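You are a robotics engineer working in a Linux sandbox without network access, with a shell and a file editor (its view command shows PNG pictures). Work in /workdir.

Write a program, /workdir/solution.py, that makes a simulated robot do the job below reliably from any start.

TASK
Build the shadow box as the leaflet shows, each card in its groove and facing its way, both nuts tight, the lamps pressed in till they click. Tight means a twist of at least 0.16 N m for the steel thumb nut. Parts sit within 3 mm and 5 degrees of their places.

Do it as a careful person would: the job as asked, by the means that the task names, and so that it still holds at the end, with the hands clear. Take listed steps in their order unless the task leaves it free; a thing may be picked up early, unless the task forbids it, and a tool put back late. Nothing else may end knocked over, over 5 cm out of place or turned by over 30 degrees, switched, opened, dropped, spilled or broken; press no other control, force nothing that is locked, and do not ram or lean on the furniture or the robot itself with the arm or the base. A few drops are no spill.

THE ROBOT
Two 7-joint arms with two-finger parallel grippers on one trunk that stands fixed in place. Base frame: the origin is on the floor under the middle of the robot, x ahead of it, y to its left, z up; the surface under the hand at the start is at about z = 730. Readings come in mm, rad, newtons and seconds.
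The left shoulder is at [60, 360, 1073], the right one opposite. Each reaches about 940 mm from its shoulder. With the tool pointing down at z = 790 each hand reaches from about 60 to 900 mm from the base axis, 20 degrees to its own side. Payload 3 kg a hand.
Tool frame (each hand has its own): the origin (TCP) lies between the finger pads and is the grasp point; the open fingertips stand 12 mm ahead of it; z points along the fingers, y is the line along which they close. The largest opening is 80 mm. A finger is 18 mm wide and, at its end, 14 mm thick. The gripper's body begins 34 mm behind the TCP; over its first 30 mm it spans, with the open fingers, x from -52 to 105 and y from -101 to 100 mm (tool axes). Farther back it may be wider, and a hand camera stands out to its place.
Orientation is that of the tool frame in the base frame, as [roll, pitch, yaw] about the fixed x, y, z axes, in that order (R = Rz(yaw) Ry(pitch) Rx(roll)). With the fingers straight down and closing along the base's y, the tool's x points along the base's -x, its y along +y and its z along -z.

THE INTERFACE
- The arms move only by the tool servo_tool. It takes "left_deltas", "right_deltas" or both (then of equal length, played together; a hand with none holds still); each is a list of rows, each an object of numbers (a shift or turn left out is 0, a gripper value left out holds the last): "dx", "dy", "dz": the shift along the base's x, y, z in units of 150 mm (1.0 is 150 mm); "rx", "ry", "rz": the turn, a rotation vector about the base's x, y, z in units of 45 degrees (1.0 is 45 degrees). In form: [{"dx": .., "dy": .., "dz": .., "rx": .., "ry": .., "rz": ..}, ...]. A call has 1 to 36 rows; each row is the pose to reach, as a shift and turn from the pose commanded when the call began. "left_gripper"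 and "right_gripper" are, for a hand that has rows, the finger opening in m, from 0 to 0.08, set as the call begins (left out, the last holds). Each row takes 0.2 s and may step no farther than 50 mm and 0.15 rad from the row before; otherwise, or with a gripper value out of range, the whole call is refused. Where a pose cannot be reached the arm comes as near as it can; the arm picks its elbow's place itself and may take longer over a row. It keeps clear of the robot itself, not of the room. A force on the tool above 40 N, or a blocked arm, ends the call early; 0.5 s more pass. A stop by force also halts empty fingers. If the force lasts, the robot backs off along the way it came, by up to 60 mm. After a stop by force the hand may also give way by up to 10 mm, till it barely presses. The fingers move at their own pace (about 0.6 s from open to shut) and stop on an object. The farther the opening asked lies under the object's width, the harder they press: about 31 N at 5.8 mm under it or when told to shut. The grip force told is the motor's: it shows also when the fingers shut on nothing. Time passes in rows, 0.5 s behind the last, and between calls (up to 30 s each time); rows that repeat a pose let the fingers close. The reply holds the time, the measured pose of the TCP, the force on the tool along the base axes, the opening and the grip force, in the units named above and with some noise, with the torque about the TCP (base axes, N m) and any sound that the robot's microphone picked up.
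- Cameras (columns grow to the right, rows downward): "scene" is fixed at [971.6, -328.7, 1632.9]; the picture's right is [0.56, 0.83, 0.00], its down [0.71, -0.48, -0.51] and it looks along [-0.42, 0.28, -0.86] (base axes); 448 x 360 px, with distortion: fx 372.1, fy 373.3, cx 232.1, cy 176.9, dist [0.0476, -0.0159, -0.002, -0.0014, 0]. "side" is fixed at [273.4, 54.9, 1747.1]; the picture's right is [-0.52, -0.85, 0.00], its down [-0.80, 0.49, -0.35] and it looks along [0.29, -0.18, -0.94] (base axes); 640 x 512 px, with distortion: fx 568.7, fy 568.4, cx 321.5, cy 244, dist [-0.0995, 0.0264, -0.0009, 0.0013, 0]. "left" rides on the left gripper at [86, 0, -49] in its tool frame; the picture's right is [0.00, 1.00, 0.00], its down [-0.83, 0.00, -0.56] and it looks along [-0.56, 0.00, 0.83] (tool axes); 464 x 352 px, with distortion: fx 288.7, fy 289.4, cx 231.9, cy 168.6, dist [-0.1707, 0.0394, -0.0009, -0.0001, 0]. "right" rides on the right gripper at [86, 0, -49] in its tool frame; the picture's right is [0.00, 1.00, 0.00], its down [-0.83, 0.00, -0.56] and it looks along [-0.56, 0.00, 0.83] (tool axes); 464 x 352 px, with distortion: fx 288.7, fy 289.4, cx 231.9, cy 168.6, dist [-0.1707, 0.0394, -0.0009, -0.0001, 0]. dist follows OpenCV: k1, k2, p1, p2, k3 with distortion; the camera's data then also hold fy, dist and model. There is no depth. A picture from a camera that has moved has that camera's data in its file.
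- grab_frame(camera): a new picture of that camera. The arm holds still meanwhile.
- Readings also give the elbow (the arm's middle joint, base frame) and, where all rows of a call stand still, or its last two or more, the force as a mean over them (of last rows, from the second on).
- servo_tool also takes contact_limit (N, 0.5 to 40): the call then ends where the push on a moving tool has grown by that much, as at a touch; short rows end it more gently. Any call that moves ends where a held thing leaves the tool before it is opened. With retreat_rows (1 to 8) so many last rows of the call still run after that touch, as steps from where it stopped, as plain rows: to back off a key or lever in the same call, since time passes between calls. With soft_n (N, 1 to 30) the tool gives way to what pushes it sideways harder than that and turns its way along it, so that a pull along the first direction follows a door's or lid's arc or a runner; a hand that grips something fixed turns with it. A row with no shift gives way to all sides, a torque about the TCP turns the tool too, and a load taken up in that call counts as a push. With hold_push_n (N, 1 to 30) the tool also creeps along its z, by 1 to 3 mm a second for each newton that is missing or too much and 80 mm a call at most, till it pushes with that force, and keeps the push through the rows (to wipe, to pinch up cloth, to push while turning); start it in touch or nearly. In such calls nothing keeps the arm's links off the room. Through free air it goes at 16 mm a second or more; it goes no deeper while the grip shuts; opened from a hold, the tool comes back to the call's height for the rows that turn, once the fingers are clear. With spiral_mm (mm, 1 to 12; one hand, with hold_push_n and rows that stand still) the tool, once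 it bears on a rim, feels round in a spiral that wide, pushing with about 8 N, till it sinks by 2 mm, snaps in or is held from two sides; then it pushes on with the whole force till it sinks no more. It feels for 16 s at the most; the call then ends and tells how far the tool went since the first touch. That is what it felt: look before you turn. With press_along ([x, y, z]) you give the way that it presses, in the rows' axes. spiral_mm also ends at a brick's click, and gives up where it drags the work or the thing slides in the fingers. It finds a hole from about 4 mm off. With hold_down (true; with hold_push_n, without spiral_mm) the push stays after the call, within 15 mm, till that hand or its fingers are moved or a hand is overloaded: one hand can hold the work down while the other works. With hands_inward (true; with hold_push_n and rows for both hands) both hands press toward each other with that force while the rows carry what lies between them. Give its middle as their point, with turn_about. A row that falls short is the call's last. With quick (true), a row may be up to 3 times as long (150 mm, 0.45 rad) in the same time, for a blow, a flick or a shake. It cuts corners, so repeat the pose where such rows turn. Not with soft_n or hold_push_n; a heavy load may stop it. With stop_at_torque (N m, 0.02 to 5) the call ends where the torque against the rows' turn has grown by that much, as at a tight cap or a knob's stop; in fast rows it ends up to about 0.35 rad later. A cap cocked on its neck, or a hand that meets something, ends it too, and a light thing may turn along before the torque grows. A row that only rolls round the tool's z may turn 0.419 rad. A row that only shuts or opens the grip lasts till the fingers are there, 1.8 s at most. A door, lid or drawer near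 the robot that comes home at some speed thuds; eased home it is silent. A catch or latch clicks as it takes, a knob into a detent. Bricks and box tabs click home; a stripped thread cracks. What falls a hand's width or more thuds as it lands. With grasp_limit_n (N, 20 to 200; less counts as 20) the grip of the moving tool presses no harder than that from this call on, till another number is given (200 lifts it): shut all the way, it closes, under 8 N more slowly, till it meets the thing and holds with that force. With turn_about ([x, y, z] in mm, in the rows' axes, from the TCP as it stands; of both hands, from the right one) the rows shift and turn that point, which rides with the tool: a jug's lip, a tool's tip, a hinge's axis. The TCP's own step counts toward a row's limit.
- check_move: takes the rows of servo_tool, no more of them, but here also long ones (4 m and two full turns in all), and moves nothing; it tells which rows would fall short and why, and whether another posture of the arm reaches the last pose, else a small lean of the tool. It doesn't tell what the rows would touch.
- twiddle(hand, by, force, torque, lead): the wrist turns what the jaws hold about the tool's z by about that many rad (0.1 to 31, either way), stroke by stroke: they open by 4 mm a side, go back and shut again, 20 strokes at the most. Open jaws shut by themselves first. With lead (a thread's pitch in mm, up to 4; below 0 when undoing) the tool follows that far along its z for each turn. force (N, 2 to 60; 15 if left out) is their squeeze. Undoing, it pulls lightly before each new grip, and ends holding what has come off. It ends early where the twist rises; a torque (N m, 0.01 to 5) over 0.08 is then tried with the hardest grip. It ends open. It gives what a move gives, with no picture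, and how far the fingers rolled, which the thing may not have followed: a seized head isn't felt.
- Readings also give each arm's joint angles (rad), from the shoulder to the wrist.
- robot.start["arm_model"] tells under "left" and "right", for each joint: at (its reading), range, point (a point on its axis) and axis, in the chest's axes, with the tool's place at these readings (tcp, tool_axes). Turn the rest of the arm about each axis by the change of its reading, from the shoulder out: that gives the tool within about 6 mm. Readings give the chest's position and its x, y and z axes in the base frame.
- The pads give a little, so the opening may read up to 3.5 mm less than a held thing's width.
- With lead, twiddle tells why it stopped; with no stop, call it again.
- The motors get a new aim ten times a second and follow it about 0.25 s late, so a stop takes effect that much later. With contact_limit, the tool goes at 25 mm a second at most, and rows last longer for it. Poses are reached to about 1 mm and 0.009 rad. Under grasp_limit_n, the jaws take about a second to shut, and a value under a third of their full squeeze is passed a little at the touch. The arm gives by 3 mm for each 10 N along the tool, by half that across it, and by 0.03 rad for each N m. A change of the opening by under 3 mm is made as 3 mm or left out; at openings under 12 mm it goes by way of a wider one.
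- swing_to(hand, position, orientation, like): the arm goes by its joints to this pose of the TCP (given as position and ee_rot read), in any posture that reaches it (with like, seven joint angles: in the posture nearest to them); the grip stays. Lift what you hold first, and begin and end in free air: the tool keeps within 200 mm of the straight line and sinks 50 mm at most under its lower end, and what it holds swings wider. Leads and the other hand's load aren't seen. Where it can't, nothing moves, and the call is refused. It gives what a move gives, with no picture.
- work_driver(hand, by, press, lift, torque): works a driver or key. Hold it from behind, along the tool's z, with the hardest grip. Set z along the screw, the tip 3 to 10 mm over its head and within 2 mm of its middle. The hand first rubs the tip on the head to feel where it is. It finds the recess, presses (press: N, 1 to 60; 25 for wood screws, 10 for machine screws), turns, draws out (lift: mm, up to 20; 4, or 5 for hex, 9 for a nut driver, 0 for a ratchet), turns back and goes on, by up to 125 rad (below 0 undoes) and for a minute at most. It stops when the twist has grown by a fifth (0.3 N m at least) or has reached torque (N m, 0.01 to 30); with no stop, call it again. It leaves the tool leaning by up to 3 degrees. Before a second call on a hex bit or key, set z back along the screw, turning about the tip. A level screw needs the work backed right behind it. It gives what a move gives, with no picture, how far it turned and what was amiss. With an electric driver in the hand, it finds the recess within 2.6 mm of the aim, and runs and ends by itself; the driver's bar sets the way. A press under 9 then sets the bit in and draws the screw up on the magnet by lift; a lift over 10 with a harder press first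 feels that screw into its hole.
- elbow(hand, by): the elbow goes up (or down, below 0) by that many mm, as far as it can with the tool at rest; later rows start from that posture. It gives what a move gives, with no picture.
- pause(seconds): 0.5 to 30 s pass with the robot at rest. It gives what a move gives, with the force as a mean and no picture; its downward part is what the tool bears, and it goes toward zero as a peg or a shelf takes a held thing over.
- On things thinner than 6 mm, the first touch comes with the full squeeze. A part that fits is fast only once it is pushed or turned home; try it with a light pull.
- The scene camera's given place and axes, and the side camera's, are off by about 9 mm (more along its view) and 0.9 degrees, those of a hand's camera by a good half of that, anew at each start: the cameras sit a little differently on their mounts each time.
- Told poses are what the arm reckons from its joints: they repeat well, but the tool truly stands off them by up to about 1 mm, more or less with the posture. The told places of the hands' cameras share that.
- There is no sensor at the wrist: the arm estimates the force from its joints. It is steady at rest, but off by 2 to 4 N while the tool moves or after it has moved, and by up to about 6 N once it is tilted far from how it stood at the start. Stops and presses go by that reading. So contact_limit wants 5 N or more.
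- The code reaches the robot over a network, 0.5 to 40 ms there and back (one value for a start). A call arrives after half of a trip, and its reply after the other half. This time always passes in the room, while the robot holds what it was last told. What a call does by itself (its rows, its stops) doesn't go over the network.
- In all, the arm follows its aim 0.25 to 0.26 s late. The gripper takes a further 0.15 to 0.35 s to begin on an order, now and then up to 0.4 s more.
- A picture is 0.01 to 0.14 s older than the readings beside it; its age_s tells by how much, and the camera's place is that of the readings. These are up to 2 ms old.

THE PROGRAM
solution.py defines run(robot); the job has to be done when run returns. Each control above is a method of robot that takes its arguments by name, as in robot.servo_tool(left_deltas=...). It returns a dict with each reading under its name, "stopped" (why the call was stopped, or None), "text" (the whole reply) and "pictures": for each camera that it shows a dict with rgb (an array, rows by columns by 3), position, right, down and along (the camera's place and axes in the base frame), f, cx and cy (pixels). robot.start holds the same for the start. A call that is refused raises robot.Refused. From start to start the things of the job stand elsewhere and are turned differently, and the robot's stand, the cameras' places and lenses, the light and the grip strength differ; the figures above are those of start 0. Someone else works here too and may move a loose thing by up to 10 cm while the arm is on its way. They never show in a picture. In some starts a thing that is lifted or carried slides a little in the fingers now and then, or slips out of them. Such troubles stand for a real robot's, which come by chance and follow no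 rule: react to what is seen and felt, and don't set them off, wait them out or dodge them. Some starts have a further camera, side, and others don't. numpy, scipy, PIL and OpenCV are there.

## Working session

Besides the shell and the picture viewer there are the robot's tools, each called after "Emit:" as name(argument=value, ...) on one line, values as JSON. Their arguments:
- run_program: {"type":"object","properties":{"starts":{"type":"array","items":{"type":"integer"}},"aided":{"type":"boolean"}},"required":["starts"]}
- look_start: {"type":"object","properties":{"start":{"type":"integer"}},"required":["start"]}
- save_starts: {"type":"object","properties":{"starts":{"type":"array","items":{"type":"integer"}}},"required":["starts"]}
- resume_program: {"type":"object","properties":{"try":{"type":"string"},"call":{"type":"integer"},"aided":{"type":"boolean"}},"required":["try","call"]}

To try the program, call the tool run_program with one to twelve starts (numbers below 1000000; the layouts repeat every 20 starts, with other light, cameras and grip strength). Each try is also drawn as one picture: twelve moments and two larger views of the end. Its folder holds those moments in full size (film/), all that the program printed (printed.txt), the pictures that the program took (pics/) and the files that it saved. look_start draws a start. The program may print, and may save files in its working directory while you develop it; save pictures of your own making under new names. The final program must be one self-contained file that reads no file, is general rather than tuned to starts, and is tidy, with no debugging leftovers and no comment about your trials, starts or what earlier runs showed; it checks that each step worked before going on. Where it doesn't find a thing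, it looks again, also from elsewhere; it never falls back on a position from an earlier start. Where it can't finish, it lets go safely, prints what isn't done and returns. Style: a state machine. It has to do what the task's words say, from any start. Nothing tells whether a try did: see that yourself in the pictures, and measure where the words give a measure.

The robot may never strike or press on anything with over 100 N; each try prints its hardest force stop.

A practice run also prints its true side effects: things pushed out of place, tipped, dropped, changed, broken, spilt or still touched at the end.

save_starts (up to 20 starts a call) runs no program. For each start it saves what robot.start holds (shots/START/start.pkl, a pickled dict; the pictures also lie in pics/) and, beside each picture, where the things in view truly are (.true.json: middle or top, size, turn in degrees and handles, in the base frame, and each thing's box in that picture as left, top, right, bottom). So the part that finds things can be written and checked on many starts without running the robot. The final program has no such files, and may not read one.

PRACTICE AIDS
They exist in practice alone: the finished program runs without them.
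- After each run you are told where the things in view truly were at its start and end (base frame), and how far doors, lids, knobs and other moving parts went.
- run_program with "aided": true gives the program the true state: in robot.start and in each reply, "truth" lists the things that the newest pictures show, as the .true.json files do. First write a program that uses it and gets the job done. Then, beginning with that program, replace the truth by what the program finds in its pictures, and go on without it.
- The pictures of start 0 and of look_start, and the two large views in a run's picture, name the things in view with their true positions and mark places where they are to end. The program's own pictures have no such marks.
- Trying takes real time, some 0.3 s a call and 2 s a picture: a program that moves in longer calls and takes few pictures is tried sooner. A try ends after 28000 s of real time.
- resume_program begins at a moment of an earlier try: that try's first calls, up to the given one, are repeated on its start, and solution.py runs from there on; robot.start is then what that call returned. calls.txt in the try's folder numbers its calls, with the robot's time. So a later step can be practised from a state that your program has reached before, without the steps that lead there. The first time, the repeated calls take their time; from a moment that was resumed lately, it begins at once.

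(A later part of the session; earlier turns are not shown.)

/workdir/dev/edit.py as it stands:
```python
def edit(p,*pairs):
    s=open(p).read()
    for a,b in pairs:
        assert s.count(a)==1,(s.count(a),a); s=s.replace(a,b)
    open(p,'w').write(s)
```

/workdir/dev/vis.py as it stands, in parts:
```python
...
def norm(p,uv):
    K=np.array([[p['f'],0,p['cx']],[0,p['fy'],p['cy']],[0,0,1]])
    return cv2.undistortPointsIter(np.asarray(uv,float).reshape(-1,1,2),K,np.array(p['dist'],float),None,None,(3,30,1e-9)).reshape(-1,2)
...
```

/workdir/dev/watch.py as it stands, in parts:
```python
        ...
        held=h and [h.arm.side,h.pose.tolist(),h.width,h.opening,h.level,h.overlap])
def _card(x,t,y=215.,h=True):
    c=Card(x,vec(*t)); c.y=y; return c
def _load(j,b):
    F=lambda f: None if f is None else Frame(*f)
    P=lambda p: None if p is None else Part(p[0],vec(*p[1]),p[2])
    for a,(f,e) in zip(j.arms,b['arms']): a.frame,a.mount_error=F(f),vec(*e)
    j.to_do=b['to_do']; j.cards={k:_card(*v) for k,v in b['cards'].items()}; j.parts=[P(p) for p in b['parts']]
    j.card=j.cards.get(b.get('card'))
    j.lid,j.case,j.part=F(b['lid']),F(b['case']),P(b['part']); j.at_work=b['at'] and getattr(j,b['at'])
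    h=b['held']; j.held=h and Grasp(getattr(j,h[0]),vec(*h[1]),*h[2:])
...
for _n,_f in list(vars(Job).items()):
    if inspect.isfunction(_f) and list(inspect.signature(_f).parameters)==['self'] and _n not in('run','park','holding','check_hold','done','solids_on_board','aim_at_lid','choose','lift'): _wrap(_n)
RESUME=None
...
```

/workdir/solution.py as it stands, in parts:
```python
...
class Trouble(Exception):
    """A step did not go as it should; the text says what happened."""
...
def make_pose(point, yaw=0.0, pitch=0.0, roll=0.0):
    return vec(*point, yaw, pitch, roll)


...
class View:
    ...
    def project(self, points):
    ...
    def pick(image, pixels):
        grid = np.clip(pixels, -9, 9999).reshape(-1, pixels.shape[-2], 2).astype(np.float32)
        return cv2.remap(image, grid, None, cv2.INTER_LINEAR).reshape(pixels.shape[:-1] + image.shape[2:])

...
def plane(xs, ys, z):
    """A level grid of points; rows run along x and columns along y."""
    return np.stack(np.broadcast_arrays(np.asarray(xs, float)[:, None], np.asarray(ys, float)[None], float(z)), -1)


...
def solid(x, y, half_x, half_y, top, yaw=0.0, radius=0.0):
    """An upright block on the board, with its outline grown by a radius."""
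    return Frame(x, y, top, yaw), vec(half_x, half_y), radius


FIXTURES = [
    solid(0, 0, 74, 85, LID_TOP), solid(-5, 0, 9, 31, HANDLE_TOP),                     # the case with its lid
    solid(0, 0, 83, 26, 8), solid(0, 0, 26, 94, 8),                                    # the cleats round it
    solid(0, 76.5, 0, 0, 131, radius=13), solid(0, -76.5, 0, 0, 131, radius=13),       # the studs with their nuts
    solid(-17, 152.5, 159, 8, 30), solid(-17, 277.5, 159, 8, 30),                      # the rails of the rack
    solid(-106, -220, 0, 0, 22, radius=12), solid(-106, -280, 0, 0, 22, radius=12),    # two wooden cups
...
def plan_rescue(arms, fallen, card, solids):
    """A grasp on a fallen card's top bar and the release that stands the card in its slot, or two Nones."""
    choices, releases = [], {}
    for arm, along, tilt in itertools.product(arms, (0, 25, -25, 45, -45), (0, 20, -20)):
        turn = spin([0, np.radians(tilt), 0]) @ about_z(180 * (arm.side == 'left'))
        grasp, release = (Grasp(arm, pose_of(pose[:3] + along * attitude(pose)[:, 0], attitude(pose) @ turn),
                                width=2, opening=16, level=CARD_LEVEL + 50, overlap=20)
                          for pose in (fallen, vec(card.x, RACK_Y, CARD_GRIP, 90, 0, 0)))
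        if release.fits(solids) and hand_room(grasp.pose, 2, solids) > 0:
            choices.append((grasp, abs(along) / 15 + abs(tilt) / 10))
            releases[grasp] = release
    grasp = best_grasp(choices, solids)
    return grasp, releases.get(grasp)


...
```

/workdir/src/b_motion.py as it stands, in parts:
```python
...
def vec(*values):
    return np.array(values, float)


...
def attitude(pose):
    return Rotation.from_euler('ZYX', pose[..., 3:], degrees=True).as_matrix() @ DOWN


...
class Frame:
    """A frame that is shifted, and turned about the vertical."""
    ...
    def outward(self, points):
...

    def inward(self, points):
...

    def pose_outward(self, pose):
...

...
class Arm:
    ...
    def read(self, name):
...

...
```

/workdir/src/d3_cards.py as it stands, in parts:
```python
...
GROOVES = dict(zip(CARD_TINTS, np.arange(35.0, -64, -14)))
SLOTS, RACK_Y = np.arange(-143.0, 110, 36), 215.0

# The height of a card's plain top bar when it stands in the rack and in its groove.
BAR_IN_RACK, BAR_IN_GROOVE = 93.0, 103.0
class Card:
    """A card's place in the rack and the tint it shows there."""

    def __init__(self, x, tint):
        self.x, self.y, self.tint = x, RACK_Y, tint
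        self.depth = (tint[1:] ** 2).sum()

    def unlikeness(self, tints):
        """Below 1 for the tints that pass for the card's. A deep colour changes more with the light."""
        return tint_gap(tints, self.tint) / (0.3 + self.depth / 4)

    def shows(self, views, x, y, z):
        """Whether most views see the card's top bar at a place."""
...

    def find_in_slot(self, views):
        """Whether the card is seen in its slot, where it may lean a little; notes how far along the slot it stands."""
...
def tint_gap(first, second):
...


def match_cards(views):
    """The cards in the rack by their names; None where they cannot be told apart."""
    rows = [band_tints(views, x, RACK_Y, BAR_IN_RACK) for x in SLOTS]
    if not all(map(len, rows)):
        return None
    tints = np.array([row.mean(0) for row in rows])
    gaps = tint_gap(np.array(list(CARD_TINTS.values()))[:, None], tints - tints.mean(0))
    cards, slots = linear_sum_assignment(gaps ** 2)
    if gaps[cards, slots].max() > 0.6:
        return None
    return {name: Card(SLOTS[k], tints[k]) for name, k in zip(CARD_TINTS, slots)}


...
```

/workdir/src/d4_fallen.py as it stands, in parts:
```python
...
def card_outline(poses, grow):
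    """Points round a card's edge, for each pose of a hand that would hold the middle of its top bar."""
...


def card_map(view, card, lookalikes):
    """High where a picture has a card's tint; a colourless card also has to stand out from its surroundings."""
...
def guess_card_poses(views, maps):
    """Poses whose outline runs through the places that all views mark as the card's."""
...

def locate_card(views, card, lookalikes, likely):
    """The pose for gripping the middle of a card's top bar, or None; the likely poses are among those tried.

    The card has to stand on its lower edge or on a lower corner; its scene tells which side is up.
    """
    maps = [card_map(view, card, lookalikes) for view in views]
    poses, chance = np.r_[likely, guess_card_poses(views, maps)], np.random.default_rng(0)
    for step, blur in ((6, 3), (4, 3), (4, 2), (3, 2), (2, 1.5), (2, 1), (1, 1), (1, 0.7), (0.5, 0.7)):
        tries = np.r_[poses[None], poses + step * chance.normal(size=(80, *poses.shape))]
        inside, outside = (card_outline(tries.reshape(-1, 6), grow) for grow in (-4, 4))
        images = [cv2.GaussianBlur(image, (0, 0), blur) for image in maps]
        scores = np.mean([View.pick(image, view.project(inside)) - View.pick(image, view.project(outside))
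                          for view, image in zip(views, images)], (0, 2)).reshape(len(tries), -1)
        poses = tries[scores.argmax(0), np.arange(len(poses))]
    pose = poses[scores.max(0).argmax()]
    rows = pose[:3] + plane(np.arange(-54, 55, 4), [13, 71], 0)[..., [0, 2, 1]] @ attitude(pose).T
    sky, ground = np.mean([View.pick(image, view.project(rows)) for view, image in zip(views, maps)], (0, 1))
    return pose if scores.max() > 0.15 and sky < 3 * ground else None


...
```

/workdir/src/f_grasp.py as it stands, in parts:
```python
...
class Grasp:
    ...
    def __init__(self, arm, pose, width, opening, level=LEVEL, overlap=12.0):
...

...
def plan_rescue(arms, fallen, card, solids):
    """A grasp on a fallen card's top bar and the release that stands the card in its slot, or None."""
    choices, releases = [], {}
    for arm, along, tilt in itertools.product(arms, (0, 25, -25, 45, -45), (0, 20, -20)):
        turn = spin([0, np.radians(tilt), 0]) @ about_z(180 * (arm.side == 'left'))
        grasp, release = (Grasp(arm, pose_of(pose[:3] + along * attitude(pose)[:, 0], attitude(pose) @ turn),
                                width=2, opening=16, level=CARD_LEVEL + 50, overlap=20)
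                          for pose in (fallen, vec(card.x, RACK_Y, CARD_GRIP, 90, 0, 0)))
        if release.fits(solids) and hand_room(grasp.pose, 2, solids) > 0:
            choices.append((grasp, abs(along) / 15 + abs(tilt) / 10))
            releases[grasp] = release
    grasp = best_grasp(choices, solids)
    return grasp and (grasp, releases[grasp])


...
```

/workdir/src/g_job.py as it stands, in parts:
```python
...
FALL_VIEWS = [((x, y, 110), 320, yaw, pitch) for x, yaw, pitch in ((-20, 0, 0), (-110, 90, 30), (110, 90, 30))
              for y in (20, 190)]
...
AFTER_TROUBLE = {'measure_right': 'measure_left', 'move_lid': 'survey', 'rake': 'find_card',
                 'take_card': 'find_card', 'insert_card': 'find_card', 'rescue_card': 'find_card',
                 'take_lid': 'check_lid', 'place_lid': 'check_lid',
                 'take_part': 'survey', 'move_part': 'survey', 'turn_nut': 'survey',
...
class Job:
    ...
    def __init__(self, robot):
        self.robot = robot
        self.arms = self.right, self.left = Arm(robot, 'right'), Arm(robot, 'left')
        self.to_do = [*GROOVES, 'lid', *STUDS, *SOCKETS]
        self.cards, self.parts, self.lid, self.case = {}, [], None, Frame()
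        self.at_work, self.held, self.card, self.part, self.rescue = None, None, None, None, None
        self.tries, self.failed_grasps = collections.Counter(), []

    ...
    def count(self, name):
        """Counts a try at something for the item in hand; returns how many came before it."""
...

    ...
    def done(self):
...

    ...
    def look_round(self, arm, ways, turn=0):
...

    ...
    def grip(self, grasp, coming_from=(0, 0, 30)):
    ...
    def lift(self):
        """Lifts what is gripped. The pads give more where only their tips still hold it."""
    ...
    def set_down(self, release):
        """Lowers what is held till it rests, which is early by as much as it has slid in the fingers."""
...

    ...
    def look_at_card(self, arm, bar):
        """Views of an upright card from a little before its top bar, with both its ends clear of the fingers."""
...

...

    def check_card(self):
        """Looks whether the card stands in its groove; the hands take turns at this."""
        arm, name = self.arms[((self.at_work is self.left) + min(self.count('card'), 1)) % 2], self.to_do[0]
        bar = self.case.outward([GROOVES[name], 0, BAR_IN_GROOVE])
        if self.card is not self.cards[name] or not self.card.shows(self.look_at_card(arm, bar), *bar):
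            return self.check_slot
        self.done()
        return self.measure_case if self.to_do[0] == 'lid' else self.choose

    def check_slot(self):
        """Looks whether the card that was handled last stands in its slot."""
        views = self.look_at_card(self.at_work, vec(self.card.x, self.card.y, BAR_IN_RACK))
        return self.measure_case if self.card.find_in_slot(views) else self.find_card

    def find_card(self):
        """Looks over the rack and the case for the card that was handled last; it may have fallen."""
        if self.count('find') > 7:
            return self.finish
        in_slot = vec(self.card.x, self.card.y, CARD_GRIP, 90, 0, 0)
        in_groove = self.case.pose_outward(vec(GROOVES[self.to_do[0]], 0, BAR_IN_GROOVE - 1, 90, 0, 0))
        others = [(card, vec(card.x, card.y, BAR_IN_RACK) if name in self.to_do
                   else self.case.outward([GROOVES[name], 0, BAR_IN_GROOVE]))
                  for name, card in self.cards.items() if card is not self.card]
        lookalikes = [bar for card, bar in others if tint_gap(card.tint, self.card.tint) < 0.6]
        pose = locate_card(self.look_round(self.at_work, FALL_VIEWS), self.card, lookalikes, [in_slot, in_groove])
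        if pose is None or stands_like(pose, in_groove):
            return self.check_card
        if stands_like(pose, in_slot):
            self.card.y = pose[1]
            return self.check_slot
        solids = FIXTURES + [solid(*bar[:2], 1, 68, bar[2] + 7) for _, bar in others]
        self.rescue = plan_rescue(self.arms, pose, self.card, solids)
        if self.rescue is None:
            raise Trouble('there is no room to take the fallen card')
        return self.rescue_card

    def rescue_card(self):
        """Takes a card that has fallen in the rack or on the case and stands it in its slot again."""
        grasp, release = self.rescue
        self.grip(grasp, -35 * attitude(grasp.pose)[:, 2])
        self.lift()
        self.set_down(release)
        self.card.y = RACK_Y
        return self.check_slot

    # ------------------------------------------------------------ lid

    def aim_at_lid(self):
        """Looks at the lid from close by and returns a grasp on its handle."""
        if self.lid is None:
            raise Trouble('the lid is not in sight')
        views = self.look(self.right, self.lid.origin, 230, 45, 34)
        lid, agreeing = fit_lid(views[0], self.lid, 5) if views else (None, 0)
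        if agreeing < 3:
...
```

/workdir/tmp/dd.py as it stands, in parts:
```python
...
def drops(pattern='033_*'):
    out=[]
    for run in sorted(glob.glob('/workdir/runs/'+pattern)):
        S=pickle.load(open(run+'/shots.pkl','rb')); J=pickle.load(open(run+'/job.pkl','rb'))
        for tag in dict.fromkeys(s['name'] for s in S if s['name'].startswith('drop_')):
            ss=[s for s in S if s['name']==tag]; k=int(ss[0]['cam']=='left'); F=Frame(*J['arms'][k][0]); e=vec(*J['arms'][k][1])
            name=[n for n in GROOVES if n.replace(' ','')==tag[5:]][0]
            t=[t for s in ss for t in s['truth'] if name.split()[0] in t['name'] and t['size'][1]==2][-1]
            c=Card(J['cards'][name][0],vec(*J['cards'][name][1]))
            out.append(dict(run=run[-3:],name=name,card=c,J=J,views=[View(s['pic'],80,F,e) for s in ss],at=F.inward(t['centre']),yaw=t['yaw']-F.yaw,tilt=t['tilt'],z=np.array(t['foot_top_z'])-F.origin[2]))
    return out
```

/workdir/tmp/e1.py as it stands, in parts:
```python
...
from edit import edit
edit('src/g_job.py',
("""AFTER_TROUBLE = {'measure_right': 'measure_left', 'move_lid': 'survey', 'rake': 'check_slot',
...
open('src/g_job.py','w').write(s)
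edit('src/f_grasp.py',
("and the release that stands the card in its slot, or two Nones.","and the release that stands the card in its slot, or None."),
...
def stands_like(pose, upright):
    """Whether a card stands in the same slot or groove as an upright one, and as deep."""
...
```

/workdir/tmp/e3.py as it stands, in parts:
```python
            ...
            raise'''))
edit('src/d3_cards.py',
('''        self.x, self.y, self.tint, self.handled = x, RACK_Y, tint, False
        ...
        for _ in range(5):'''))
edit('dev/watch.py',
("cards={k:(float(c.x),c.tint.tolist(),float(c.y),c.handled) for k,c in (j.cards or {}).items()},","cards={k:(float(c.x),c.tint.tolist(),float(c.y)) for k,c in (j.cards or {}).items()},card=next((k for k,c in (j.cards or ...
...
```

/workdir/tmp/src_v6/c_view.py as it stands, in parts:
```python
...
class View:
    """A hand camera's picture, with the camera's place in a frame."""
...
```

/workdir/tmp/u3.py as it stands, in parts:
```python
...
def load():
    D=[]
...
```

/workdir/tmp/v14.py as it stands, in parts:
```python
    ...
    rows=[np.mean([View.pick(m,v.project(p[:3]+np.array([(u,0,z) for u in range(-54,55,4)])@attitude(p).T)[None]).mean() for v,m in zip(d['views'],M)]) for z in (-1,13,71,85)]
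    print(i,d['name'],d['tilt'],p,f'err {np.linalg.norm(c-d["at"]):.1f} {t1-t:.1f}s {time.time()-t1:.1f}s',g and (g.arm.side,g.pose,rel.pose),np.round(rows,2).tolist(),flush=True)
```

```bash
cd /workdir; cat dev/off.py; nproc; cat > tmp/v16.py <<'EOF'
import os; os.environ['OMP_NUM_THREADS']='1'; os.environ['OPENBLAS_NUM_THREADS']='1'
exec(open('/workdir/tmp/dd.py').read())
import time, multiprocessing as mp
cv2.setNumThreads(1)
def sets():
    out=[]
    for run in sorted(glob.glob('/workdir/runs/034_*')):
        S=pickle.load(open(run+'/shots.pkl','rb')); T=pickle.load(open(run+'/states.pkl','rb'))
        seen=set()
        for a,b in zip(T,T[1:]+[dict(n=1e9)]):
            if a['state']=='rescue_card' and a['blob']['card'] not in seen:
                seen.add(a['blob']['card'])
                ss=[s for s in S if a['n']<s['n']<=b['n']]
                if len(ss)>=4: out.append((run[-3:],a['blob'],ss))
    return out
D=sets(); print(len(D))
def one(job):
    i,name=job; run,J,ss=D[i]
    k=int(ss[0]['cam']=='left'); F=Frame(*J['arms'][k][0]); e=vec(*J['arms'][k][1]); case=Frame(*J['case'])
    views=[View(s['pic'],80,F,e) for s in ss]
    cards={n:Card(v[0],vec(*v[1])) for n,v in J['cards'].items()}; c=cards[name]
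    ts=[t for s in ss for t in s['truth'] if name.split()[0] in t['name'] and t['size'][1]==2]
    if not ts: return f'{run} {name} no truth'
    t=ts[-1]; at=F.inward(t['centre'])
    others=[(o,vec(o.x,215,93) if n in J['to_do'] else case.outward([GROOVES[n],0,103])) for n,o in cards.items() if o is not c]
    look=[b for o,b in others if tint_gap(o.tint,c.tint)<0.6]
    slot=vec(c.x,215,92,90,0,0); groove=case.pose_outward(vec(GROOVES[name],0,102,90,0,0))
    p=locate_card(views,c,look,[slot,groove])
    verdict='none' if p is None else 'groove' if stands_like(p,groove) else 'slot' if stands_like(p,slot) else 'FALLEN'
    return f"{run} {name:11s} {'*' if name==J['card'] else ' '} true {at} tilt {t['tilt']} {'rack' if name in J['to_do'] else 'case'} -> {verdict} {p} err {None if p is None else round(float(np.linalg.norm(p[:3]+42*attitude(p)[:,2]-at)),1)}"
with mp.Pool(4) as P:
    for r in P.imap(one,[(i,n) for i in range(len(D)) for n in GROOVES]): print(r,flush=True)
EOF
time python3 tmp/v16.py > tmp/v16.txt 2>&1; head -1 tmp/v16.txt; grep -c . tmp/v16.txt; grep -v -E "rack -> slot|case -> groove" tmp/v16.txt
```

```text
import sys,json,glob,cv2,numpy as np
sys.path.insert(0,'/workdir')
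exec(''.join(open(f).read() for f in sorted(glob.glob('/workdir/src/*.py'))))
np.set_printoptions(precision=1,suppress=True,linewidth=170)
def pics(run):
    out={}
    for f in sorted(glob.glob(glob.glob(f'/workdir/runs/{run}*')[0]+'/pics/*.png')):
        n,cam=f.split('/')[-1][:-4].split('_')
        if int(n)==0: continue
        d=json.load(open(f[:-4]+'.json')); d['rgb']=cv2.imread(f)[:,:,::-1].copy(); d['cam']=cam; out[int(n)]=d
    return out
2
10
81
10
101 gold card     true [  1.  215.3  49.2] tilt 2 rack -> none None err None
101 grey card     true [-108.   215.    49.2] tilt 0 rack -> FALLEN [-11.1 164.7  91.8 123.5 -36.   32. ] err 81.8
101 white card  * true [-33.8 143.2  60.2] tilt 45 rack -> FALLEN [ -4.3 146.3  89.3 118.8 -23.6  42.3] err 1.5
101 pane          true [ 36.  215.4  49.2] tilt 0 rack -> FALLEN [ -5.  146.1  89.3 118.1 -26.5  47.5] err 105.0
106 gold card     true [  2.7 215.3  49.2] tilt 0 rack -> none None err None
106 grey card     true [-105.3  215.5   49.2] tilt 0 rack -> FALLEN [-107.4  229.   107.8   90.    22.9   19.8] err 27.6
106 teal card   * true [ -5.6   7.3 126.2] tilt 41 rack -> FALLEN [ -3.4 -20.1 159.2  87.8 -41.4   6.2] err 2.1
106 green card    true [ 74.7 215.2  49.2] tilt 0 rack -> FALLEN [ -2.6 -21.  160.3  87.1 -41.7   7.4] err 237.4
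106 gold card     true [  3.6 215.7  49.8] tilt 0 rack -> none None err None
106 grey card     true [-104.4  216.1   49.8] tilt 0 rack -> FALLEN [-128.4  209.3   68.7   86.     6.1  -43.9] err 17.1
106 green card  * true [120.3 117.3  60.8] tilt 136 rack -> FALLEN [ 90.6 109.1  91.3  79.9 -21.8 -40.3] err 1.7
106 pane          true [ 39.6 215.6  49.8] tilt 0 rack -> FALLEN [ 39.8 210.6  83.5  84.2  11.8  27.5] err 22.7
108 gold card     true [  2.1 216.   50.3] tilt 0 rack -> none None err None
108 grey card     true [-105.9  216.    50.3] tilt 0 rack -> FALLEN [-131.8  198.6   71.6   90.3    1.1  -33.1] err 22.9
108 green card  * true [ -4.   17.  127.3] tilt 46 rack -> FALLEN [-15.2 -13.4 157.1  88.6 -44.4 -12.6] err 2.3
108 white card    true [-69.9 216.   50.3] tilt 0 rack -> FALLEN [-71.6 210.3  88.7  88.6   7.2  34.2] err 27.4
108 pane          true [ 38.1 215.9  50.3] tilt 0 rack -> FALLEN [ 39.6 209.6  84.3  83.1  11.8  20.5] err 19.4
108 gold card     true [  2.1 216.   50.3] tilt 0 rack -> none None err None
108 grey card     true [-104.9  216.    50.3] tilt 2 rack -> FALLEN [-117.2  203.1   65.7  103.4   21.   -51.4] err 27.6
108 red card    * true [-120.9  212.    63.3] tilt 28 rack -> FALLEN [-106.5  224.6  101.1   97.4   16.3   23.2] err 1.0
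108 pane          true [ 38.1 215.9  50.3] tilt 0 rack -> FALLEN [ 36.6 208.   87.8  84.6  10.3  19.6] err 21.2
109 gold card     true [  0.5 214.2  49.8] tilt 0 rack -> none None err None
109 grey card     true [-107.5  214.2   49.8] tilt 0 rack -> FALLEN [-103.3  188.9   78.8   90.1  -10.9   48.5] err 34.0
109 teal card     true [ -7.5   3.2 125.8] tilt 36 case -> FALLEN [ -5.8 -20.4 160.2  89.4 -36.1   1.1] err 1.7
109 green card  * true [ 39.5 187.2  70.8] tilt 26 rack -> FALLEN [ 35.3 206.2 110.2  79.   23.5 -11.4] err 2.3
109 white card    true [-71.5 214.2  49.8] tilt 0 rack -> none None err None
112 gold card     true [ -0.8 214.1  50.3] tilt 0 rack -> none None err None
112 grey card     true [-108.8  213.8   50.3] tilt 0 rack -> FALLEN [-107.   219.2   95.5   89.4   -7.2   20.9] err 18.0
112 teal card   * true [-59.7 185.9  74.3] tilt 61 rack -> FALLEN [-68.3 222.   92.8  54.2  47.9 -44.1] err 2.7
112 gold card     true [ -0.8 214.3  49.7] tilt 0 rack -> none None err None
112 grey card     true [-108.8  214.3   49.7] tilt 0 rack -> none None err None
112 green card  * true [-10.7  11.3 126.7] tilt 46 rack -> FALLEN [-16.3 -17.4 157.1 102.1 -42.3 -17.8] err 1.7
112 white card    true [-73.8 214.3  49.7] tilt 2 rack -> FALLEN [-78.5 184.9  85.9  85.4 -13.5 -30.8] err 28.7
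112 pane          true [ 35.2 214.4  49.7] tilt 0 rack -> FALLEN [ 37.6 207.1  90.4  84.5   7.6   0.9] err 12.8
112 gold card     true [ -0.8 214.1  50.3] tilt 0 rack -> none None err None
112 grey card     true [-108.8  213.8   50.3] tilt 0 rack -> FALLEN [-100.6  207.1   61.8   89.     7.1   51.8] err 30.2
112 red card    * true [-51.2  10.9 128.3] tilt 46 rack -> FALLEN [-45.8 -19.7 157.7  86.4 -46.    8.2] err 1.5
115 gold card     true [ -0.9 214.4  50. ] tilt 0 rack -> none None err None
115 grey card     true [-108.9  214.3   50. ] tilt 0 rack -> FALLEN [-31.6 212.7 106.4  97.2  17.4  21.9] err 67.8
115 white card  * true [-48.9 198.4  66. ] tilt 28 rack -> FALLEN [-32.2 212.2 105.9  97.6  18.4  22.5] err 3.9
115 pane          true [ 35.1 214.5  50. ] tilt 0 rack -> FALLEN [-32.2 213.6 105.3  97.7  18.   22. ] err 84.7
real	1m5.147s
user	2m6.130s
sys	0m1.147s
```

```bash
cd /workdir; python3 - <<'EOF'
s=open('tmp/v16.py').read()
s=s.replace("D=sets()","""src=open('/workdir/src/d4_fallen.py').read().replace("return pose if scores.max() > 0.15 and sky < 3 * ground else None","INFO[:]=[scores.max(),scores[:,0].max(),sky,ground]; return pose")
INFO=[]; exec(src)
D=sets()""").replace("-> {verdict} {p}","-> {verdict} {np.round(np.array(INFO,float),2).tolist()} {p}")
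open('tmp/v17.py','w').write(s)
EOF
python3 tmp/v17.py > tmp/v17.txt 2>&1; sort -k2,2 -s tmp/v17.txt | sed 's/true \[[^]]*\]//' | cut -c1-150
```

```text
10
101 blue card      tilt 0 rack -> slot [0.35, 0.33, 0.61, 0.63] [109.1 215.9  91.8  89.8   0.3  -9.7] err 8.3
106 blue card      tilt 0 rack -> slot [0.37, 0.33, 0.59, 0.47] [110.6 216.6  91.8  90.2  -0.2 -12. ] err 8.9
106 blue card      tilt 1 rack -> slot [0.4, 0.39, 0.72, 0.57] [114.5 218.1  88.7  88.2   1.5   1.3] err 3.7
108 blue card      tilt 0 rack -> slot [0.44, 0.44, 0.73, 0.58] [110.  215.5  89.8  89.3   0.8  -0.2] err 2.7
108 blue card      tilt 0 rack -> slot [0.44, 0.43, 0.66, 0.65] [108.9 216.1  92.7  90.    0.2  -9.7] err 5.9
109 blue card      tilt 0 rack -> slot [0.41, 0.4, 0.68, 0.41] [110.6 216.3  89.2  89.1   1.1  -1. ] err 4.1
112 blue card      tilt 0 rack -> slot [0.39, 0.35, 0.58, 0.46] [110.1 216.8  92.1  90.   -0.6 -11.2] err 11.4
112 blue card      tilt 0 rack -> slot [0.43, 0.42, 0.59, 0.63] [109.6 216.   92.4  90.2  -0.4  -9.6] err 9.6
112 blue card      tilt 0 rack -> slot [0.41, 0.39, 0.57, 0.48] [110.2 216.1  92.2  90.1  -0.5 -10.2] err 10.6
115 blue card      tilt 0 rack -> slot [0.32, 0.32, 0.57, 0.49] [110.1 216.2  91.3  89.8   0.4   0.1] err 3.3
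101 gold card      tilt 2 rack -> slot [0.41, 0.41, 0.37, 0.02] [  0.6 214.4  97.5  90.    0.4   3.1] err 7.0
106 gold card      tilt 0 rack -> slot [0.51, 0.51, 0.56, 0.08] [  1.8 214.5  95.3  89.6   0.2   1.6] err 4.7
106 gold card      tilt 0 rack -> slot [0.51, 0.51, 0.4, 0.06] [  1.8 215.1  94.4  90.1   1.1   1.6] err 4.2
108 gold card      tilt 0 rack -> slot [0.49, 0.48, 0.39, 0.01] [ -0.6 214.3  95.4  90.    0.3   0.8] err 4.9
108 gold card      tilt 0 rack -> slot [0.49, 0.49, 0.39, 0.01] [ -0.7 214.1  96.   90.4  -0.3   1.1] err 5.4
109 gold card      tilt 0 rack -> slot [0.48, 0.47, 0.35, 0.04] [  1.2 215.4  94.8  90.2   0.3   1.2] err 3.3
112 gold card      tilt 0 rack -> slot [0.5, 0.49, 0.54, 0.09] [  0.8 214.6  95.6  90.    1.3   1.7] err 3.4
112 gold card      tilt 0 rack -> slot [0.49, 0.49, 0.3, 0.03] [  0.8 214.8  94.3  90.1   0.5   1. ] err 2.8
112 gold card      tilt 0 rack -> slot [0.52, 0.52, 0.4, 0.06] [  1.3 214.3  94.3  90.1   0.1   1.3] err 2.3
115 gold card      tilt 0 rack -> slot [0.41, 0.41, 0.49, 0.06] [  0.9 214.6  94.5  89.9   0.4   0.1] err 3.1
101 green card     tilt 0 rack -> slot [0.38, 0.34, 0.1, 0.19] [ 71.9 215.4  94.   89.9   1.1  -0.1] err 2.9
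106 green card     tilt 0 rack -> FALLEN [0.42, 0.31, 0.0, 0.38] [ -2.6 -21.  160.3  87.1 -41.7   7.4] err 237.4
106 green card  *  tilt 136 rack -> FALLEN [0.42, 0.0, 0.7, 0.25] [ 90.6 109.1  91.3  79.9 -21.8 -40.3] err 1.7
108 green card  *  tilt 46 rack -> FALLEN [0.63, 0.0, 0.0, 0.72] [-15.2 -13.4 157.1  88.6 -44.4 -12.6] err 2.3
108 green card     tilt 0 case -> groove [0.36, 0.0, 0.0, 0.52] [-21.2   1.  101.9  90.1  -0.4  -0.1] err 1.3
109 green card  *  tilt 26 rack -> FALLEN [0.53, 0.17, 0.01, 0.29] [ 35.3 206.2 110.2  79.   23.5 -11.4] err 2.3
112 green card     tilt 0 rack -> slot [0.39, 0.35, 0.11, 0.2] [ 73.1 215.2  93.9  89.9   1.   -0.1] err 2.6
112 green card  *  tilt 46 rack -> FALLEN [0.45, 0.0, 0.01, 0.35] [-16.3 -17.4 157.1 102.1 -42.3 -17.8] err 1.7
112 green card     tilt 0 case -> groove [0.17, 0.0, 0.19, 0.22] [-20.   15.  103.7  90.2   0.1  -8.4] err 17.2
115 green card     tilt 0 rack -> slot [0.34, 0.32, 0.2, 0.22] [ 72.8 216.   94.2  89.8   0.4  -0.5] err 3.2
101 grey card      tilt 0 rack -> FALLEN [0.22, 0.17, 0.39, 0.22] [-11.1 164.7  91.8 123.5 -36.   32. ] err 81.8
106 grey card      tilt 0 rack -> FALLEN [0.16, 0.13, 0.29, 0.23] [-107.4  229.   107.8   90.    22.9   19.8] err 27.6
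106 grey card      tilt 0 rack -> FALLEN [0.27, 0.15, 0.49, 0.24] [-128.4  209.3   68.7   86.     6.1  -43.9] err 17.1
108 grey card      tilt 0 rack -> FALLEN [0.27, 0.16, 0.4, 0.48] [-131.8  198.6   71.6   90.3    1.1  -33.1] err 22.9
108 grey card      tilt 2 rack -> FALLEN [0.26, 0.19, 0.46, 0.16] [-117.2  203.1   65.7  103.4   21.   -51.4] err 27.6
109 grey card      tilt 0 rack -> FALLEN [0.24, 0.15, 0.32, 0.3] [-103.3  188.9   78.8   90.1  -10.9   48.5] err 34.0
112 grey card      tilt 0 rack -> FALLEN [0.17, 0.17, 0.4, 0.14] [-107.   219.2   95.5   89.4   -7.2   20.9] err 18.0
112 grey card      tilt 0 rack -> FALLEN [0.24, 0.16, 0.38, 0.12] [-105.4  213.8   84.3   92.4    4.8   59.1] err 35.3
112 grey card      tilt 0 rack -> FALLEN [0.2, 0.14, 0.27, 0.17] [-100.6  207.1   61.8   89.     7.1   51.8] err 30.2
115 grey card      tilt 0 rack -> FALLEN [0.33, 0.17, 0.28, 0.36] [-31.6 212.7 106.4  97.2  17.4  21.9] err 67.8
101 pane           tilt 0 rack -> FALLEN [0.43, 0.24, 0.19, 0.21] [ -5.  146.1  89.3 118.1 -26.5  47.5] err 105.0
106 pane           tilt 0 rack -> slot [0.23, 0.22, 0.18, 0.21] [ 36.7 215.6  93.5  90.1  -0.    2.2] err 4.4
106 pane           tilt 0 rack -> FALLEN [0.27, 0.25, 0.34, 0.34] [ 39.8 210.6  83.5  84.2  11.8  27.5] err 22.7
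108 pane           tilt 0 rack -> FALLEN [0.26, 0.23, 0.23, 0.29] [ 39.6 209.6  84.3  83.1  11.8  20.5] err 19.4
108 pane           tilt 0 rack -> FALLEN [0.27, 0.22, 0.27, 0.27] [ 36.6 208.   87.8  84.6  10.3  19.6] err 21.2
109 pane           tilt 1 rack -> slot [0.25, 0.25, 0.22, 0.35] [ 34.6 212.4  93.7  90.8  -2.5  -0.1] err 2.1
112 pane           tilt 0 rack -> slot [0.26, 0.26, 0.2, 0.26] [ 35.8 214.1  93.5  90.4   0.2   1.2] err 1.3
112 pane           tilt 0 rack -> FALLEN [0.25, 0.23, 0.21, 0.2] [ 37.6 207.1  90.4  84.5   7.6   0.9] err 12.8
112 pane           tilt 0 rack -> slot [0.25, 0.22, 0.25, 0.21] [ 34.  227.   91.4  90.2  -1.6  38.6] err 31.8
115 pane           tilt 0 rack -> FALLEN [0.44, 0.21, 0.26, 0.32] [-32.2 213.6 105.3  97.7  18.   22. ] err 84.7
101 red card       tilt 0 rack -> slot [0.39, 0.37, 0.16, 0.38] [-143.6  214.9   94.6   90.2    0.2    0.4] err 3.4
106 red card       tilt 0 rack -> slot [0.28, 0.28, 0.35, 0.36] [-142.3  215.2   93.9   90.2   -0.9    0.2] err 2.9
106 red card       tilt 0 rack -> slot [0.42, 0.41, 0.23, 0.35] [-142.2  215.1   92.4   90.    -0.7    0.3] err 2.2
108 red card       tilt 0 rack -> slot [0.4, 0.39, 0.2, 0.4] [-143.1  215.    92.8   90.3    0.3    0.3] err 1.9
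108 red card    *  tilt 28 rack -> FALLEN [0.62, 0.25, 0.04, 0.27] [-106.5  224.6  101.1   97.4   16.3   23.2] err 1.0
109 red card       tilt 0 rack -> slot [0.38, 0.38, 0.17, 0.37] [-142.8  214.5   92.3   90.1   -0.8    0.3] err 1.1
112 red card       tilt 0 rack -> slot [0.26, 0.25, 0.31, 0.35] [-143.1  213.9   95.1   90.3   -1.6   -0.1] err 3.6
112 red card       tilt 0 rack -> slot [0.37, 0.37, 0.21, 0.35] [-143.1  215.    92.9   90.     0.7    0.2] err 2.0
112 red card    *  tilt 46 rack -> FALLEN [0.61, 0.0, 0.01, 0.34] [-45.8 -19.7 157.7  86.4 -46.    8.2] err 1.5
115 red card       tilt 0 rack -> slot [0.2, 0.19, 0.31, 0.33] [-143.2  212.4   96.4   90.3   -1.7   -0.1] err 4.8
101 teal card      tilt 2 rack -> slot [0.42, 0.41, 0.02, 0.68] [-33.7 214.7  93.   90.2  -0.2   1.2] err 1.9
106 teal card   *  tilt 41 rack -> FALLEN [0.75, 0.0, 0.0, 0.99] [ -3.4 -20.1 159.2  87.8 -41.4   6.2] err 2.1
106 teal card      tilt 0 case -> groove [0.41, 0.0, 0.0, 0.66] [ -6.6   3.8 101.1  90.2  -0.6  -0.6] err 2.6
108 teal card      tilt 0 rack -> slot [0.48, 0.48, 0.01, 0.57] [-35.1 215.4  91.9  90.   -0.    0. ] err 1.4
108 teal card      tilt 0 rack -> slot [0.47, 0.46, 0.01, 0.58] [-35.2 214.9  92.2  90.1  -0.   -0. ] err 1.6
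109 teal card      tilt 36 case -> FALLEN [0.61, 0.0, 0.0, 0.92] [ -5.8 -20.4 160.2  89.4 -36.1   1.1] err 1.7
112 teal card   *  tilt 61 rack -> FALLEN [0.53, 0.12, 0.22, 0.86] [-68.3 222.   92.8  54.2  47.9 -44.1] err 2.7
112 teal card      tilt 1 case -> groove [0.34, 0.0, 0.13, 0.58] [ -6.2   1.  103.2  90.   -2.   -0.7] err 4.6
112 teal card      tilt 0 case -> groove [0.22, 0.0, 0.01, 0.31] [ -6.4   4.9 102.5  90.   -2.3   2.9] err 7.7
115 teal card      tilt 2 rack -> slot [0.32, 0.31, 0.05, 0.87] [-32.8 216.1  93.   89.8   1.2   1.3] err 2.6
101 white card  *  tilt 45 rack -> FALLEN [0.42, 0.15, 0.35, 0.37] [ -4.3 146.3  89.3 118.8 -23.6  42.3] err 1.5
106 white card     tilt 0 rack -> slot [0.26, 0.23, 0.19, 0.2] [-72.  206.2  91.8  88.7   4.4  32.5] err 28.8
106 white card     tilt 0 rack -> slot [0.25, 0.23, 0.33, 0.28] [-71.6 232.3  93.5  90.6  -1.5  31.9] err 31.6
108 white card     tilt 0 rack -> FALLEN [0.27, 0.23, 0.46, 0.44] [-71.6 210.3  88.7  88.6   7.2  34.2] err 27.4
108 white card     tilt 0 rack -> slot [0.23, 0.22, 0.51, 0.41] [-71.1 216.6  96.7  90.1   0.    5.2] err 6.8
109 white card     tilt 0 rack -> slot [0.23, 0.21, 0.42, 0.09] [-71.9 213.4  95.7  89.3   2.7  16.9] err 14.2
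112 white card     tilt 2 rack -> slot [0.27, 0.21, 0.31, 0.29] [-75.  228.4  86.4  90.3  -4.1  45.2] err 35.8
112 white card     tilt 2 rack -> FALLEN [0.21, 0.18, 0.37, 0.31] [-78.5 184.9  85.9  85.4 -13.5 -30.8] err 28.7
112 white card     tilt 2 rack -> slot [0.22, 0.21, 0.33, 0.28] [-74.8 214.1  96.3  90.6  -0.2  15.8] err 13.7
115 white card  *  tilt 28 rack -> FALLEN [0.45, 0.11, 0.28, 0.44] [-32.2 212.2 105.9  97.6  18.4  22.5] err 3.9
```

View /workdir/start0/pics/000_side.png

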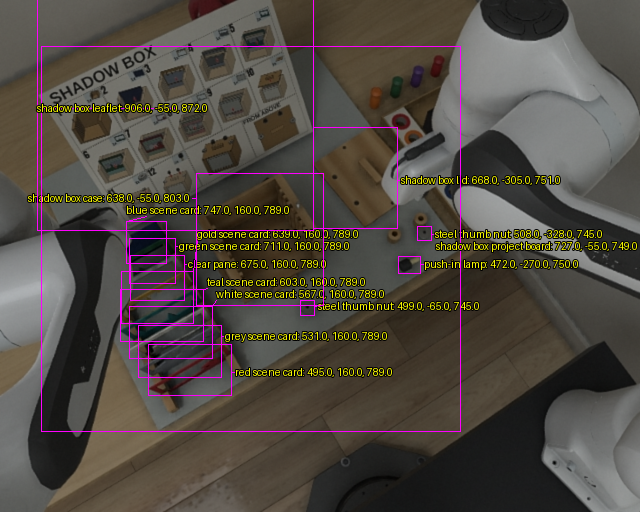

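```bash
cd /workdir; cat > tmp/v18.py <<'EOF'
import os; os.environ['OMP_NUM_THREADS']='1'; os.environ['OPENBLAS_NUM_THREADS']='1'
exec(open('/workdir/tmp/dd.py').read())
src=open('/workdir/src/d4_fallen.py').read().replace("return pose if scores.max() > 0.15 and sky < 3 * ground else None","INFO[:]=[scores.max(),scores[:,0].max(),sky,ground]; return pose")
INFO=[]; exec(src)
D=drops()
for i,d in enumerate(D):
    gone=[e['name'] for e in D[:i+1] if e['run']==d['run']]
    others=[(vec(*v[1]),vec(v[0],215,93)) for k,v in d['J']['cards'].items() if k not in gone]
    p=locate_card(d['views'],d['card'],[b for c,b in others if tint_gap(c,d['card'].tint)<0.6],[vec(d['card'].x,215,92,90,0,0)])
    c=p[:3]+42*attitude(p)[:,2]
    print(i,d['run'],d['name'],len(d['views']),d['tilt'],d['at'],p,f'err {np.linalg.norm(c-d["at"]):.1f}',np.round(np.array(INFO,float),2).tolist(),flush=True)
EOF
python3 tmp/v18.py
```

```text
0 101 pane 9 87 [ 10.6 217.6  35.4] [-44.7 191.2  77.8  89.  -10.1 -41.6] err 36.6 [0.22, 0.09, 0.22, 0.13]
1 101 blue card 9 14 [ 77.5 157.5  79.4] [ 68.3 159.  119.6  90.1   0.3 -13.6] err 1.5 [0.32, 0.02, 0.76, 0.44]
2 102 pane 9 90 [   1.1   42.7 -738.4] [-137.7  224.6   87.1   88.    -3.1    6.1] err 817.7 [0.13, 0.07, 0.41, 0.2]
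3 102 blue card 9 27 [ 80.5 192.5  68.6] [ 71.1 209.7 107.   84.1  21.1 -15.9] err 1.8 [0.27, 0.12, 0.54, 0.39]
4 103 green card 9 124 [  4.1 246.7  83.1] [  0.4 212.6 108.4 114.  -52.7 -23.4] err 2.2 [0.24, 0.0, 0.45, 0.11]
5 103 red card 9 25 [-118.9  209.6   66.1] [-106.1  222.4  105.8   92.7   16.2   19.1] err 2.0 [0.16, 0.07, 0.22, 0.22]
6 104 green card 9 90 [-59.8   0.8  35.2] [-99.5  18.3  64.7  97.7  34.3 -72.3] err 24.7 [0.35, 0.0, 0.18, 0.63]
7 104 red card 9 6 [-107.5  157.9   80.2] [-104.1  157.2  122.6   91.7    1.3    5.7] err 2.0 [0.27, 0.04, 0.29, 0.31]
8 106 green card 9 40 [-11.8  11.4 127.1] [-18.7 -14.7 161.5  92.1 -38.5  -8.3] err 2.6 [0.33, 0.0, 0.15, 0.42]
9 106 red card 9 90 [-95.   67.1  59.1] [-65.9  52.4 111.   93.3   5.6  39. ] err 27.6 [0.36, 0.0, 0.19, 0.3]
10 107 grey card 9 38 [ -6.3   4.3 125. ] [ -5.6 -18.5 162.9  89.5 -37.6   1.7] err 5.3 [0.28, 0.09, 0.18, 0.42]
11 107 teal card 9 15 [-12.3 150.3  79. ] [ -2.4 152.5 119.8  82.9   1.5  14.7] err 2.5 [0.44, 0.07, 0.19, 0.72]
12 108 grey card 9 110 [-46.1 216.7  74.1] [ 61.8 189.1  89.   72.3  41.5  56.8] err 76.6 [0.28, 0.12, 0.07, 0.22]
13 109 red card 9 45 [-50.    8.6 128. ] [-45.  -18.7 158.8  86.3 -44.1   9.7] err 2.2 [0.46, 0.0, 0.14, 0.41]
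14 109 white card 9 39 [-34.1 156.6  69. ] [ -8.2 167.6 103.6 117.1  -4.3  40.7] err 3.0 [0.59, 0.13, 0.19, 0.36]
15 110 gold card 9 33 [ 22.    0.3 127.8] [ 20.8 -17.7 167.2  87.8 -27.8   3.3] err 4.1 [0.23, 0.06, 0.65, 0.51]
16 112 grey card 9 32 [ -5.3   4.1 130.3] [ -2.2 -15.  170.3  90.3 -31.2   3.1] err 5.0 [0.3, 0.09, 0.2, 0.47]
17 112 teal card 9 35 [-10.7 179.1  72.3] [  6.  199.2 106.3 123.8  11.9  32.9] err 2.3 [0.87, 0.18, 0.0, 1.0]
18 114 teal card 9 147 [-18.2 242.7  63.5] [ -0.6 226.6  99.2  79.8 -18.   26.8] err 1.7 [0.56, 0.14, 0.77, 0.02]
19 114 green card 9 33 [ 40.8 185.7  71.5] [  0.3 224.8  99.6  80.  -18.7  27.8] err 79.6 [0.44, 0.08, 0.48, 0.05]
20 119 red card 9 40 [-45.9   5.2 125.4] [-41.7 -19.4 158.6  83.5 -38.7   9.8] err 2.1 [0.47, 0.0, 0.14, 0.42]
21 119 white card 9 14 [-50.9 151.2  79.4] [-38.4 154.2 124.9  81.7   2.8  16. ] err 5.9 [0.36, 0.09, 0.84, 0.58]
```

```bash
cd /workdir; cat > tmp/e2.py <<'EOF'
import sys; sys.path.insert(0,'dev')
from edit import edit
s=open('src/d4_fallen.py').read()
a=s.index("def locate_card(")
s=s[:a]+'''def stand_at(poses, homes):
    """Which poses are upright and seated in one of these slots or grooves, anywhere along it."""
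    return (np.abs(poses[..., None, :] - homes) < vec(7, 70, 6, 6, 6, 15)).all(-1).any(-1)


def locate_card(views, card, lookalikes, homes):
    """The pose for gripping the middle of a card's top bar, or None. In doubt, it stands at one of the homes.

    The card has to stand on its lower edge or on a lower corner; its scene tells which side is up.
    """
    maps = [card_map(view, card, lookalikes) for view in views]
    poses, chance = np.r_[homes, guess_card_poses(views, maps)], np.random.default_rng(0)
    for step, blur in ((6, 3), (4, 3), (4, 2), (3, 2), (2, 1.5), (2, 1), (1, 1), (1, 0.7), (0.5, 0.7)):
        tries = np.r_[poses[None], poses + step * chance.normal(size=(80, *poses.shape))]
        inside, outside = (card_outline(tries.reshape(-1, 6), grow) for grow in (-4, 4))
        images = [cv2.GaussianBlur(image, (0, 0), blur) for image in maps]
        scores = np.mean([View.pick(image, view.project(inside)) - View.pick(image, view.project(outside))
                          for view, image in zip(views, images)], (0, 2)).reshape(len(tries), -1)
        scores *= 1 + stand_at(tries, homes)
        poses = tries[scores.argmax(0), np.arange(len(poses))]
    pose = poses[scores.max(0).argmax()]
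    depths = (71, 13) if card.name in SKY_SCENES else (13, 71)
    rows = pose[:3] + plane(np.arange(-54, 55, 4), depths, 0)[..., [0, 2, 1]] @ attitude(pose).T
    bare, scene = np.mean([View.pick(image, view.project(rows)) for view, image in zip(views, maps)], (0, 1))
    return pose if scores.max() > 0.15 and bare < 2.3 * scene else None
'''
open('src/d4_fallen.py','w').write(s)
edit('src/d3_cards.py',
("SLOTS, RACK_Y = np.arange(-143.0, 110, 36), 215.0\n","SLOTS, RACK_Y = np.arange(-143.0, 110, 36), 215.0\nSKY_SCENES = ['gold card']\n"),
("""    def __init__(self, x, tint):
        self.x, self.y, self.tint = x, RACK_Y, tint
""","""    def __init__(self, name, x, tint):
        self.name, self.x, self.y, self.tint = name, x, RACK_Y, tint
"""),
("{name: Card(SLOTS[k], tints[k]) for","{name: Card(name, SLOTS[k], tints[k]) for"))
s=open('src/g_job.py').read()
a=s.index("    def check_card(self):"); b=s.index("    # ------------------------------------------------------------ lid")
s=s[:a]+'''    def check_card(self):
        """Looks whether the card stands in its groove; the hands take turns at this."""
        arm = self.arms[((self.at_work is self.left) + min(self.count('card'), 1)) % 2]
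        bar = self.bar_in_groove(self.card)
        if self.card.name != self.to_do[0] or not self.card.shows(self.look_at_card(arm, bar), *bar):
            return self.check_slot
        self.done()
        return self.measure_case if self.to_do[0] == 'lid' else self.choose

    def check_slot(self):
        """Looks whether the card that was handled last stands in its slot."""
        views = self.look_at_card(self.at_work, self.card.bar_in_slot())
        return self.measure_case if self.card.find_in_slot(views) else self.search_card

    def bar_in_groove(self, card):
        return self.case.outward([GROOVES[card.name], 0, BAR_IN_GROOVE])

    def other_bars(self):
        """Where the top bars of the cards stand, but for the one handled last."""
        return {card: card.bar_in_slot() if name in self.to_do else self.bar_in_groove(card)
                for name, card in self.cards.items() if card is not self.card}

    def locate(self, homes=np.zeros((0, 6))):
        lookalikes = [bar for card, bar in self.other_bars().items() if tint_gap(card.tint, self.card.tint) < 0.6]
        self.fallen = locate_card(self.look_round(self.at_work, FALL_VIEWS), self.card, lookalikes, homes)

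    def find_card(self):
        """Looks from high up whether a card that gave trouble has fallen."""
        bars = self.card.bar_in_slot(), self.bar_in_groove(self.card)
        homes = np.array([make_pose(bar - vec(0, 0, 1), 90) for bar in bars])
        self.locate(homes)
        if self.fallen is not None and not stand_at(self.fallen, homes):
            return self.rescue_card
        if self.fallen is not None and stand_at(self.fallen, homes[:1]):
            self.card.y = self.fallen[1]
        return self.check_card

    def search_card(self):
        """Looks for a card that is neither in its groove nor in its slot."""
        if self.count('search') > 3:
            return self.finish
        self.locate()
        if self.fallen is None:
            raise Trouble(f'the {self.card.name} is not in sight')
        return self.rescue_card

    def rescue_card(self):
        """Takes a card that has fallen in the rack or on the case and stands it in its slot again."""
        solids = FIXTURES + [solid(*bar[:2], 1, 68, bar[2] + 7) for bar in self.other_bars().values()]
        grasp, release = plan_rescue(self.arms, self.fallen, self.card, solids)
        if grasp is None:
            raise Trouble(f'there is no room to take the fallen {self.card.name}')
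        self.grip(grasp, -35 * attitude(grasp.pose)[:, 2])
        self.lift()
        self.set_down(release)
        self.card.y = RACK_Y
        return self.check_slot

'''+s[b:]
open('src/g_job.py','w').write(s)
edit('src/g_job.py',
("self.at_work, self.held, self.card, self.part, self.rescue = None, None, None, None, None",
 "self.at_work, self.held, self.card, self.fallen, self.part = None, None, None, None, None"),
("""'rescue_card': 'find_card',
                 'take_lid'""","""'rescue_card': 'find_card',
                 'search_card': 'check_card', 'take_lid'"""))
edit('src/f_grasp.py',
("and the release that stands the card in its slot, or None.","and the release that stands the card in its slot, or two Nones."),
("    return grasp and (grasp, releases[grasp])\n","    return grasp, releases.get(grasp)\n"))
edit('src/d3_cards.py',
("    def unlikeness(self, tints):","""    def bar_in_slot(self):
        return vec(self.x, self.y, BAR_IN_RACK)

    def unlikeness(self, tints):"""))
edit('dev/watch.py',("def _card(x,t,y=215.,h=True):\n    c=Card(x,vec(*t))","def _card(n,x,t,y=215.,h=True):\n    c=Card(n,x,vec(*t))"),("{k:_card(*v) for","{k:_card(k,*v) for"),
("'choose','lift')","'choose','lift','other_bars')"))
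edit('tmp/dd.py',("c=Card(J['cards']","c=Card(name,J['cards']"))
edit('tmp/v16.py',("n:Card(v[0]","n:Card(n,v[0]"),("p=locate_card(views,c,look,[slot,groove])","H=np.array([slot,groove]); p=locate_card(views,c,look,H)"),
("stands_like(p,groove)","stand_at(p,H[1:])"),("stands_like(p,slot)","stand_at(p,H[:1])"))
EOF
python3 tmp/e2.py; ./mk.sh; python3 dev/lint.py; awk 'length>120' solution.py; python3 tmp/v16.py > tmp/v16.txt 2>&1;  grep -v -E "rack -> slot|case -> groove" tmp/v16.txt; grep -E "rack -> slot" tmp/v16.txt | awk '{print $NF}' | sort -n | tail -8
```

```text
1820 solution.py
attrs not defined set()
10
101 white card  * true [-33.8 143.2  60.2] tilt 45 rack -> FALLEN [ -4.3 146.3  89.3 118.8 -23.6  42.3] err 1.5
106 teal card   * true [ -5.6   7.3 126.2] tilt 41 rack -> FALLEN [ -3.4 -20.1 159.2  87.8 -41.4   6.2] err 2.1
106 white card    true [-69.3 215.4  49.2] tilt 0 rack -> none None err None
106 green card  * true [120.3 117.3  60.8] tilt 136 rack -> none None err None
106 white card    true [-68.4 216.   49.8] tilt 0 rack -> none None err None
108 green card  * true [ -4.   17.  127.3] tilt 46 rack -> FALLEN [-15.2 -13.4 157.1  88.6 -44.4 -12.6] err 2.3
108 red card    * true [-120.9  212.    63.3] tilt 28 rack -> FALLEN [-106.5  224.6  101.1   97.4   16.3   23.2] err 1.0
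109 teal card     true [ -7.5   3.2 125.8] tilt 36 case -> FALLEN [ -5.8 -20.4 160.2  89.4 -36.1   1.1] err 1.7
109 green card  * true [ 39.5 187.2  70.8] tilt 26 rack -> FALLEN [ 35.3 206.2 110.2  79.   23.5 -11.4] err 2.3
109 white card    true [-71.5 214.2  49.8] tilt 0 rack -> none None err None
112 teal card   * true [-59.7 185.9  74.3] tilt 61 rack -> FALLEN [-68.3 222.   92.8  54.2  47.9 -44.1] err 2.7
112 green card  * true [-10.7  11.3 126.7] tilt 46 rack -> FALLEN [-16.3 -17.4 157.1 102.1 -42.3 -17.8] err 1.7
112 red card    * true [-51.2  10.9 128.3] tilt 46 rack -> FALLEN [-45.8 -19.7 157.7  86.4 -46.    8.2] err 1.5
115 grey card     true [-108.9  214.3   50. ] tilt 0 rack -> FALLEN [-31.6 212.7 106.4  97.2  17.4  21.9] err 67.8
115 white card  * true [-48.9 198.4  66. ] tilt 28 rack -> FALLEN [-32.2 212.2 105.9  97.6  18.4  22.5] err 3.9
115 pane          true [ 35.1 214.5  50. ] tilt 0 rack -> FALLEN [-32.2 213.6 105.3  97.7  18.   22. ] err 84.7
13.1
14.3
15.7
17.5
20.2
22.0
23.9
27.0
```

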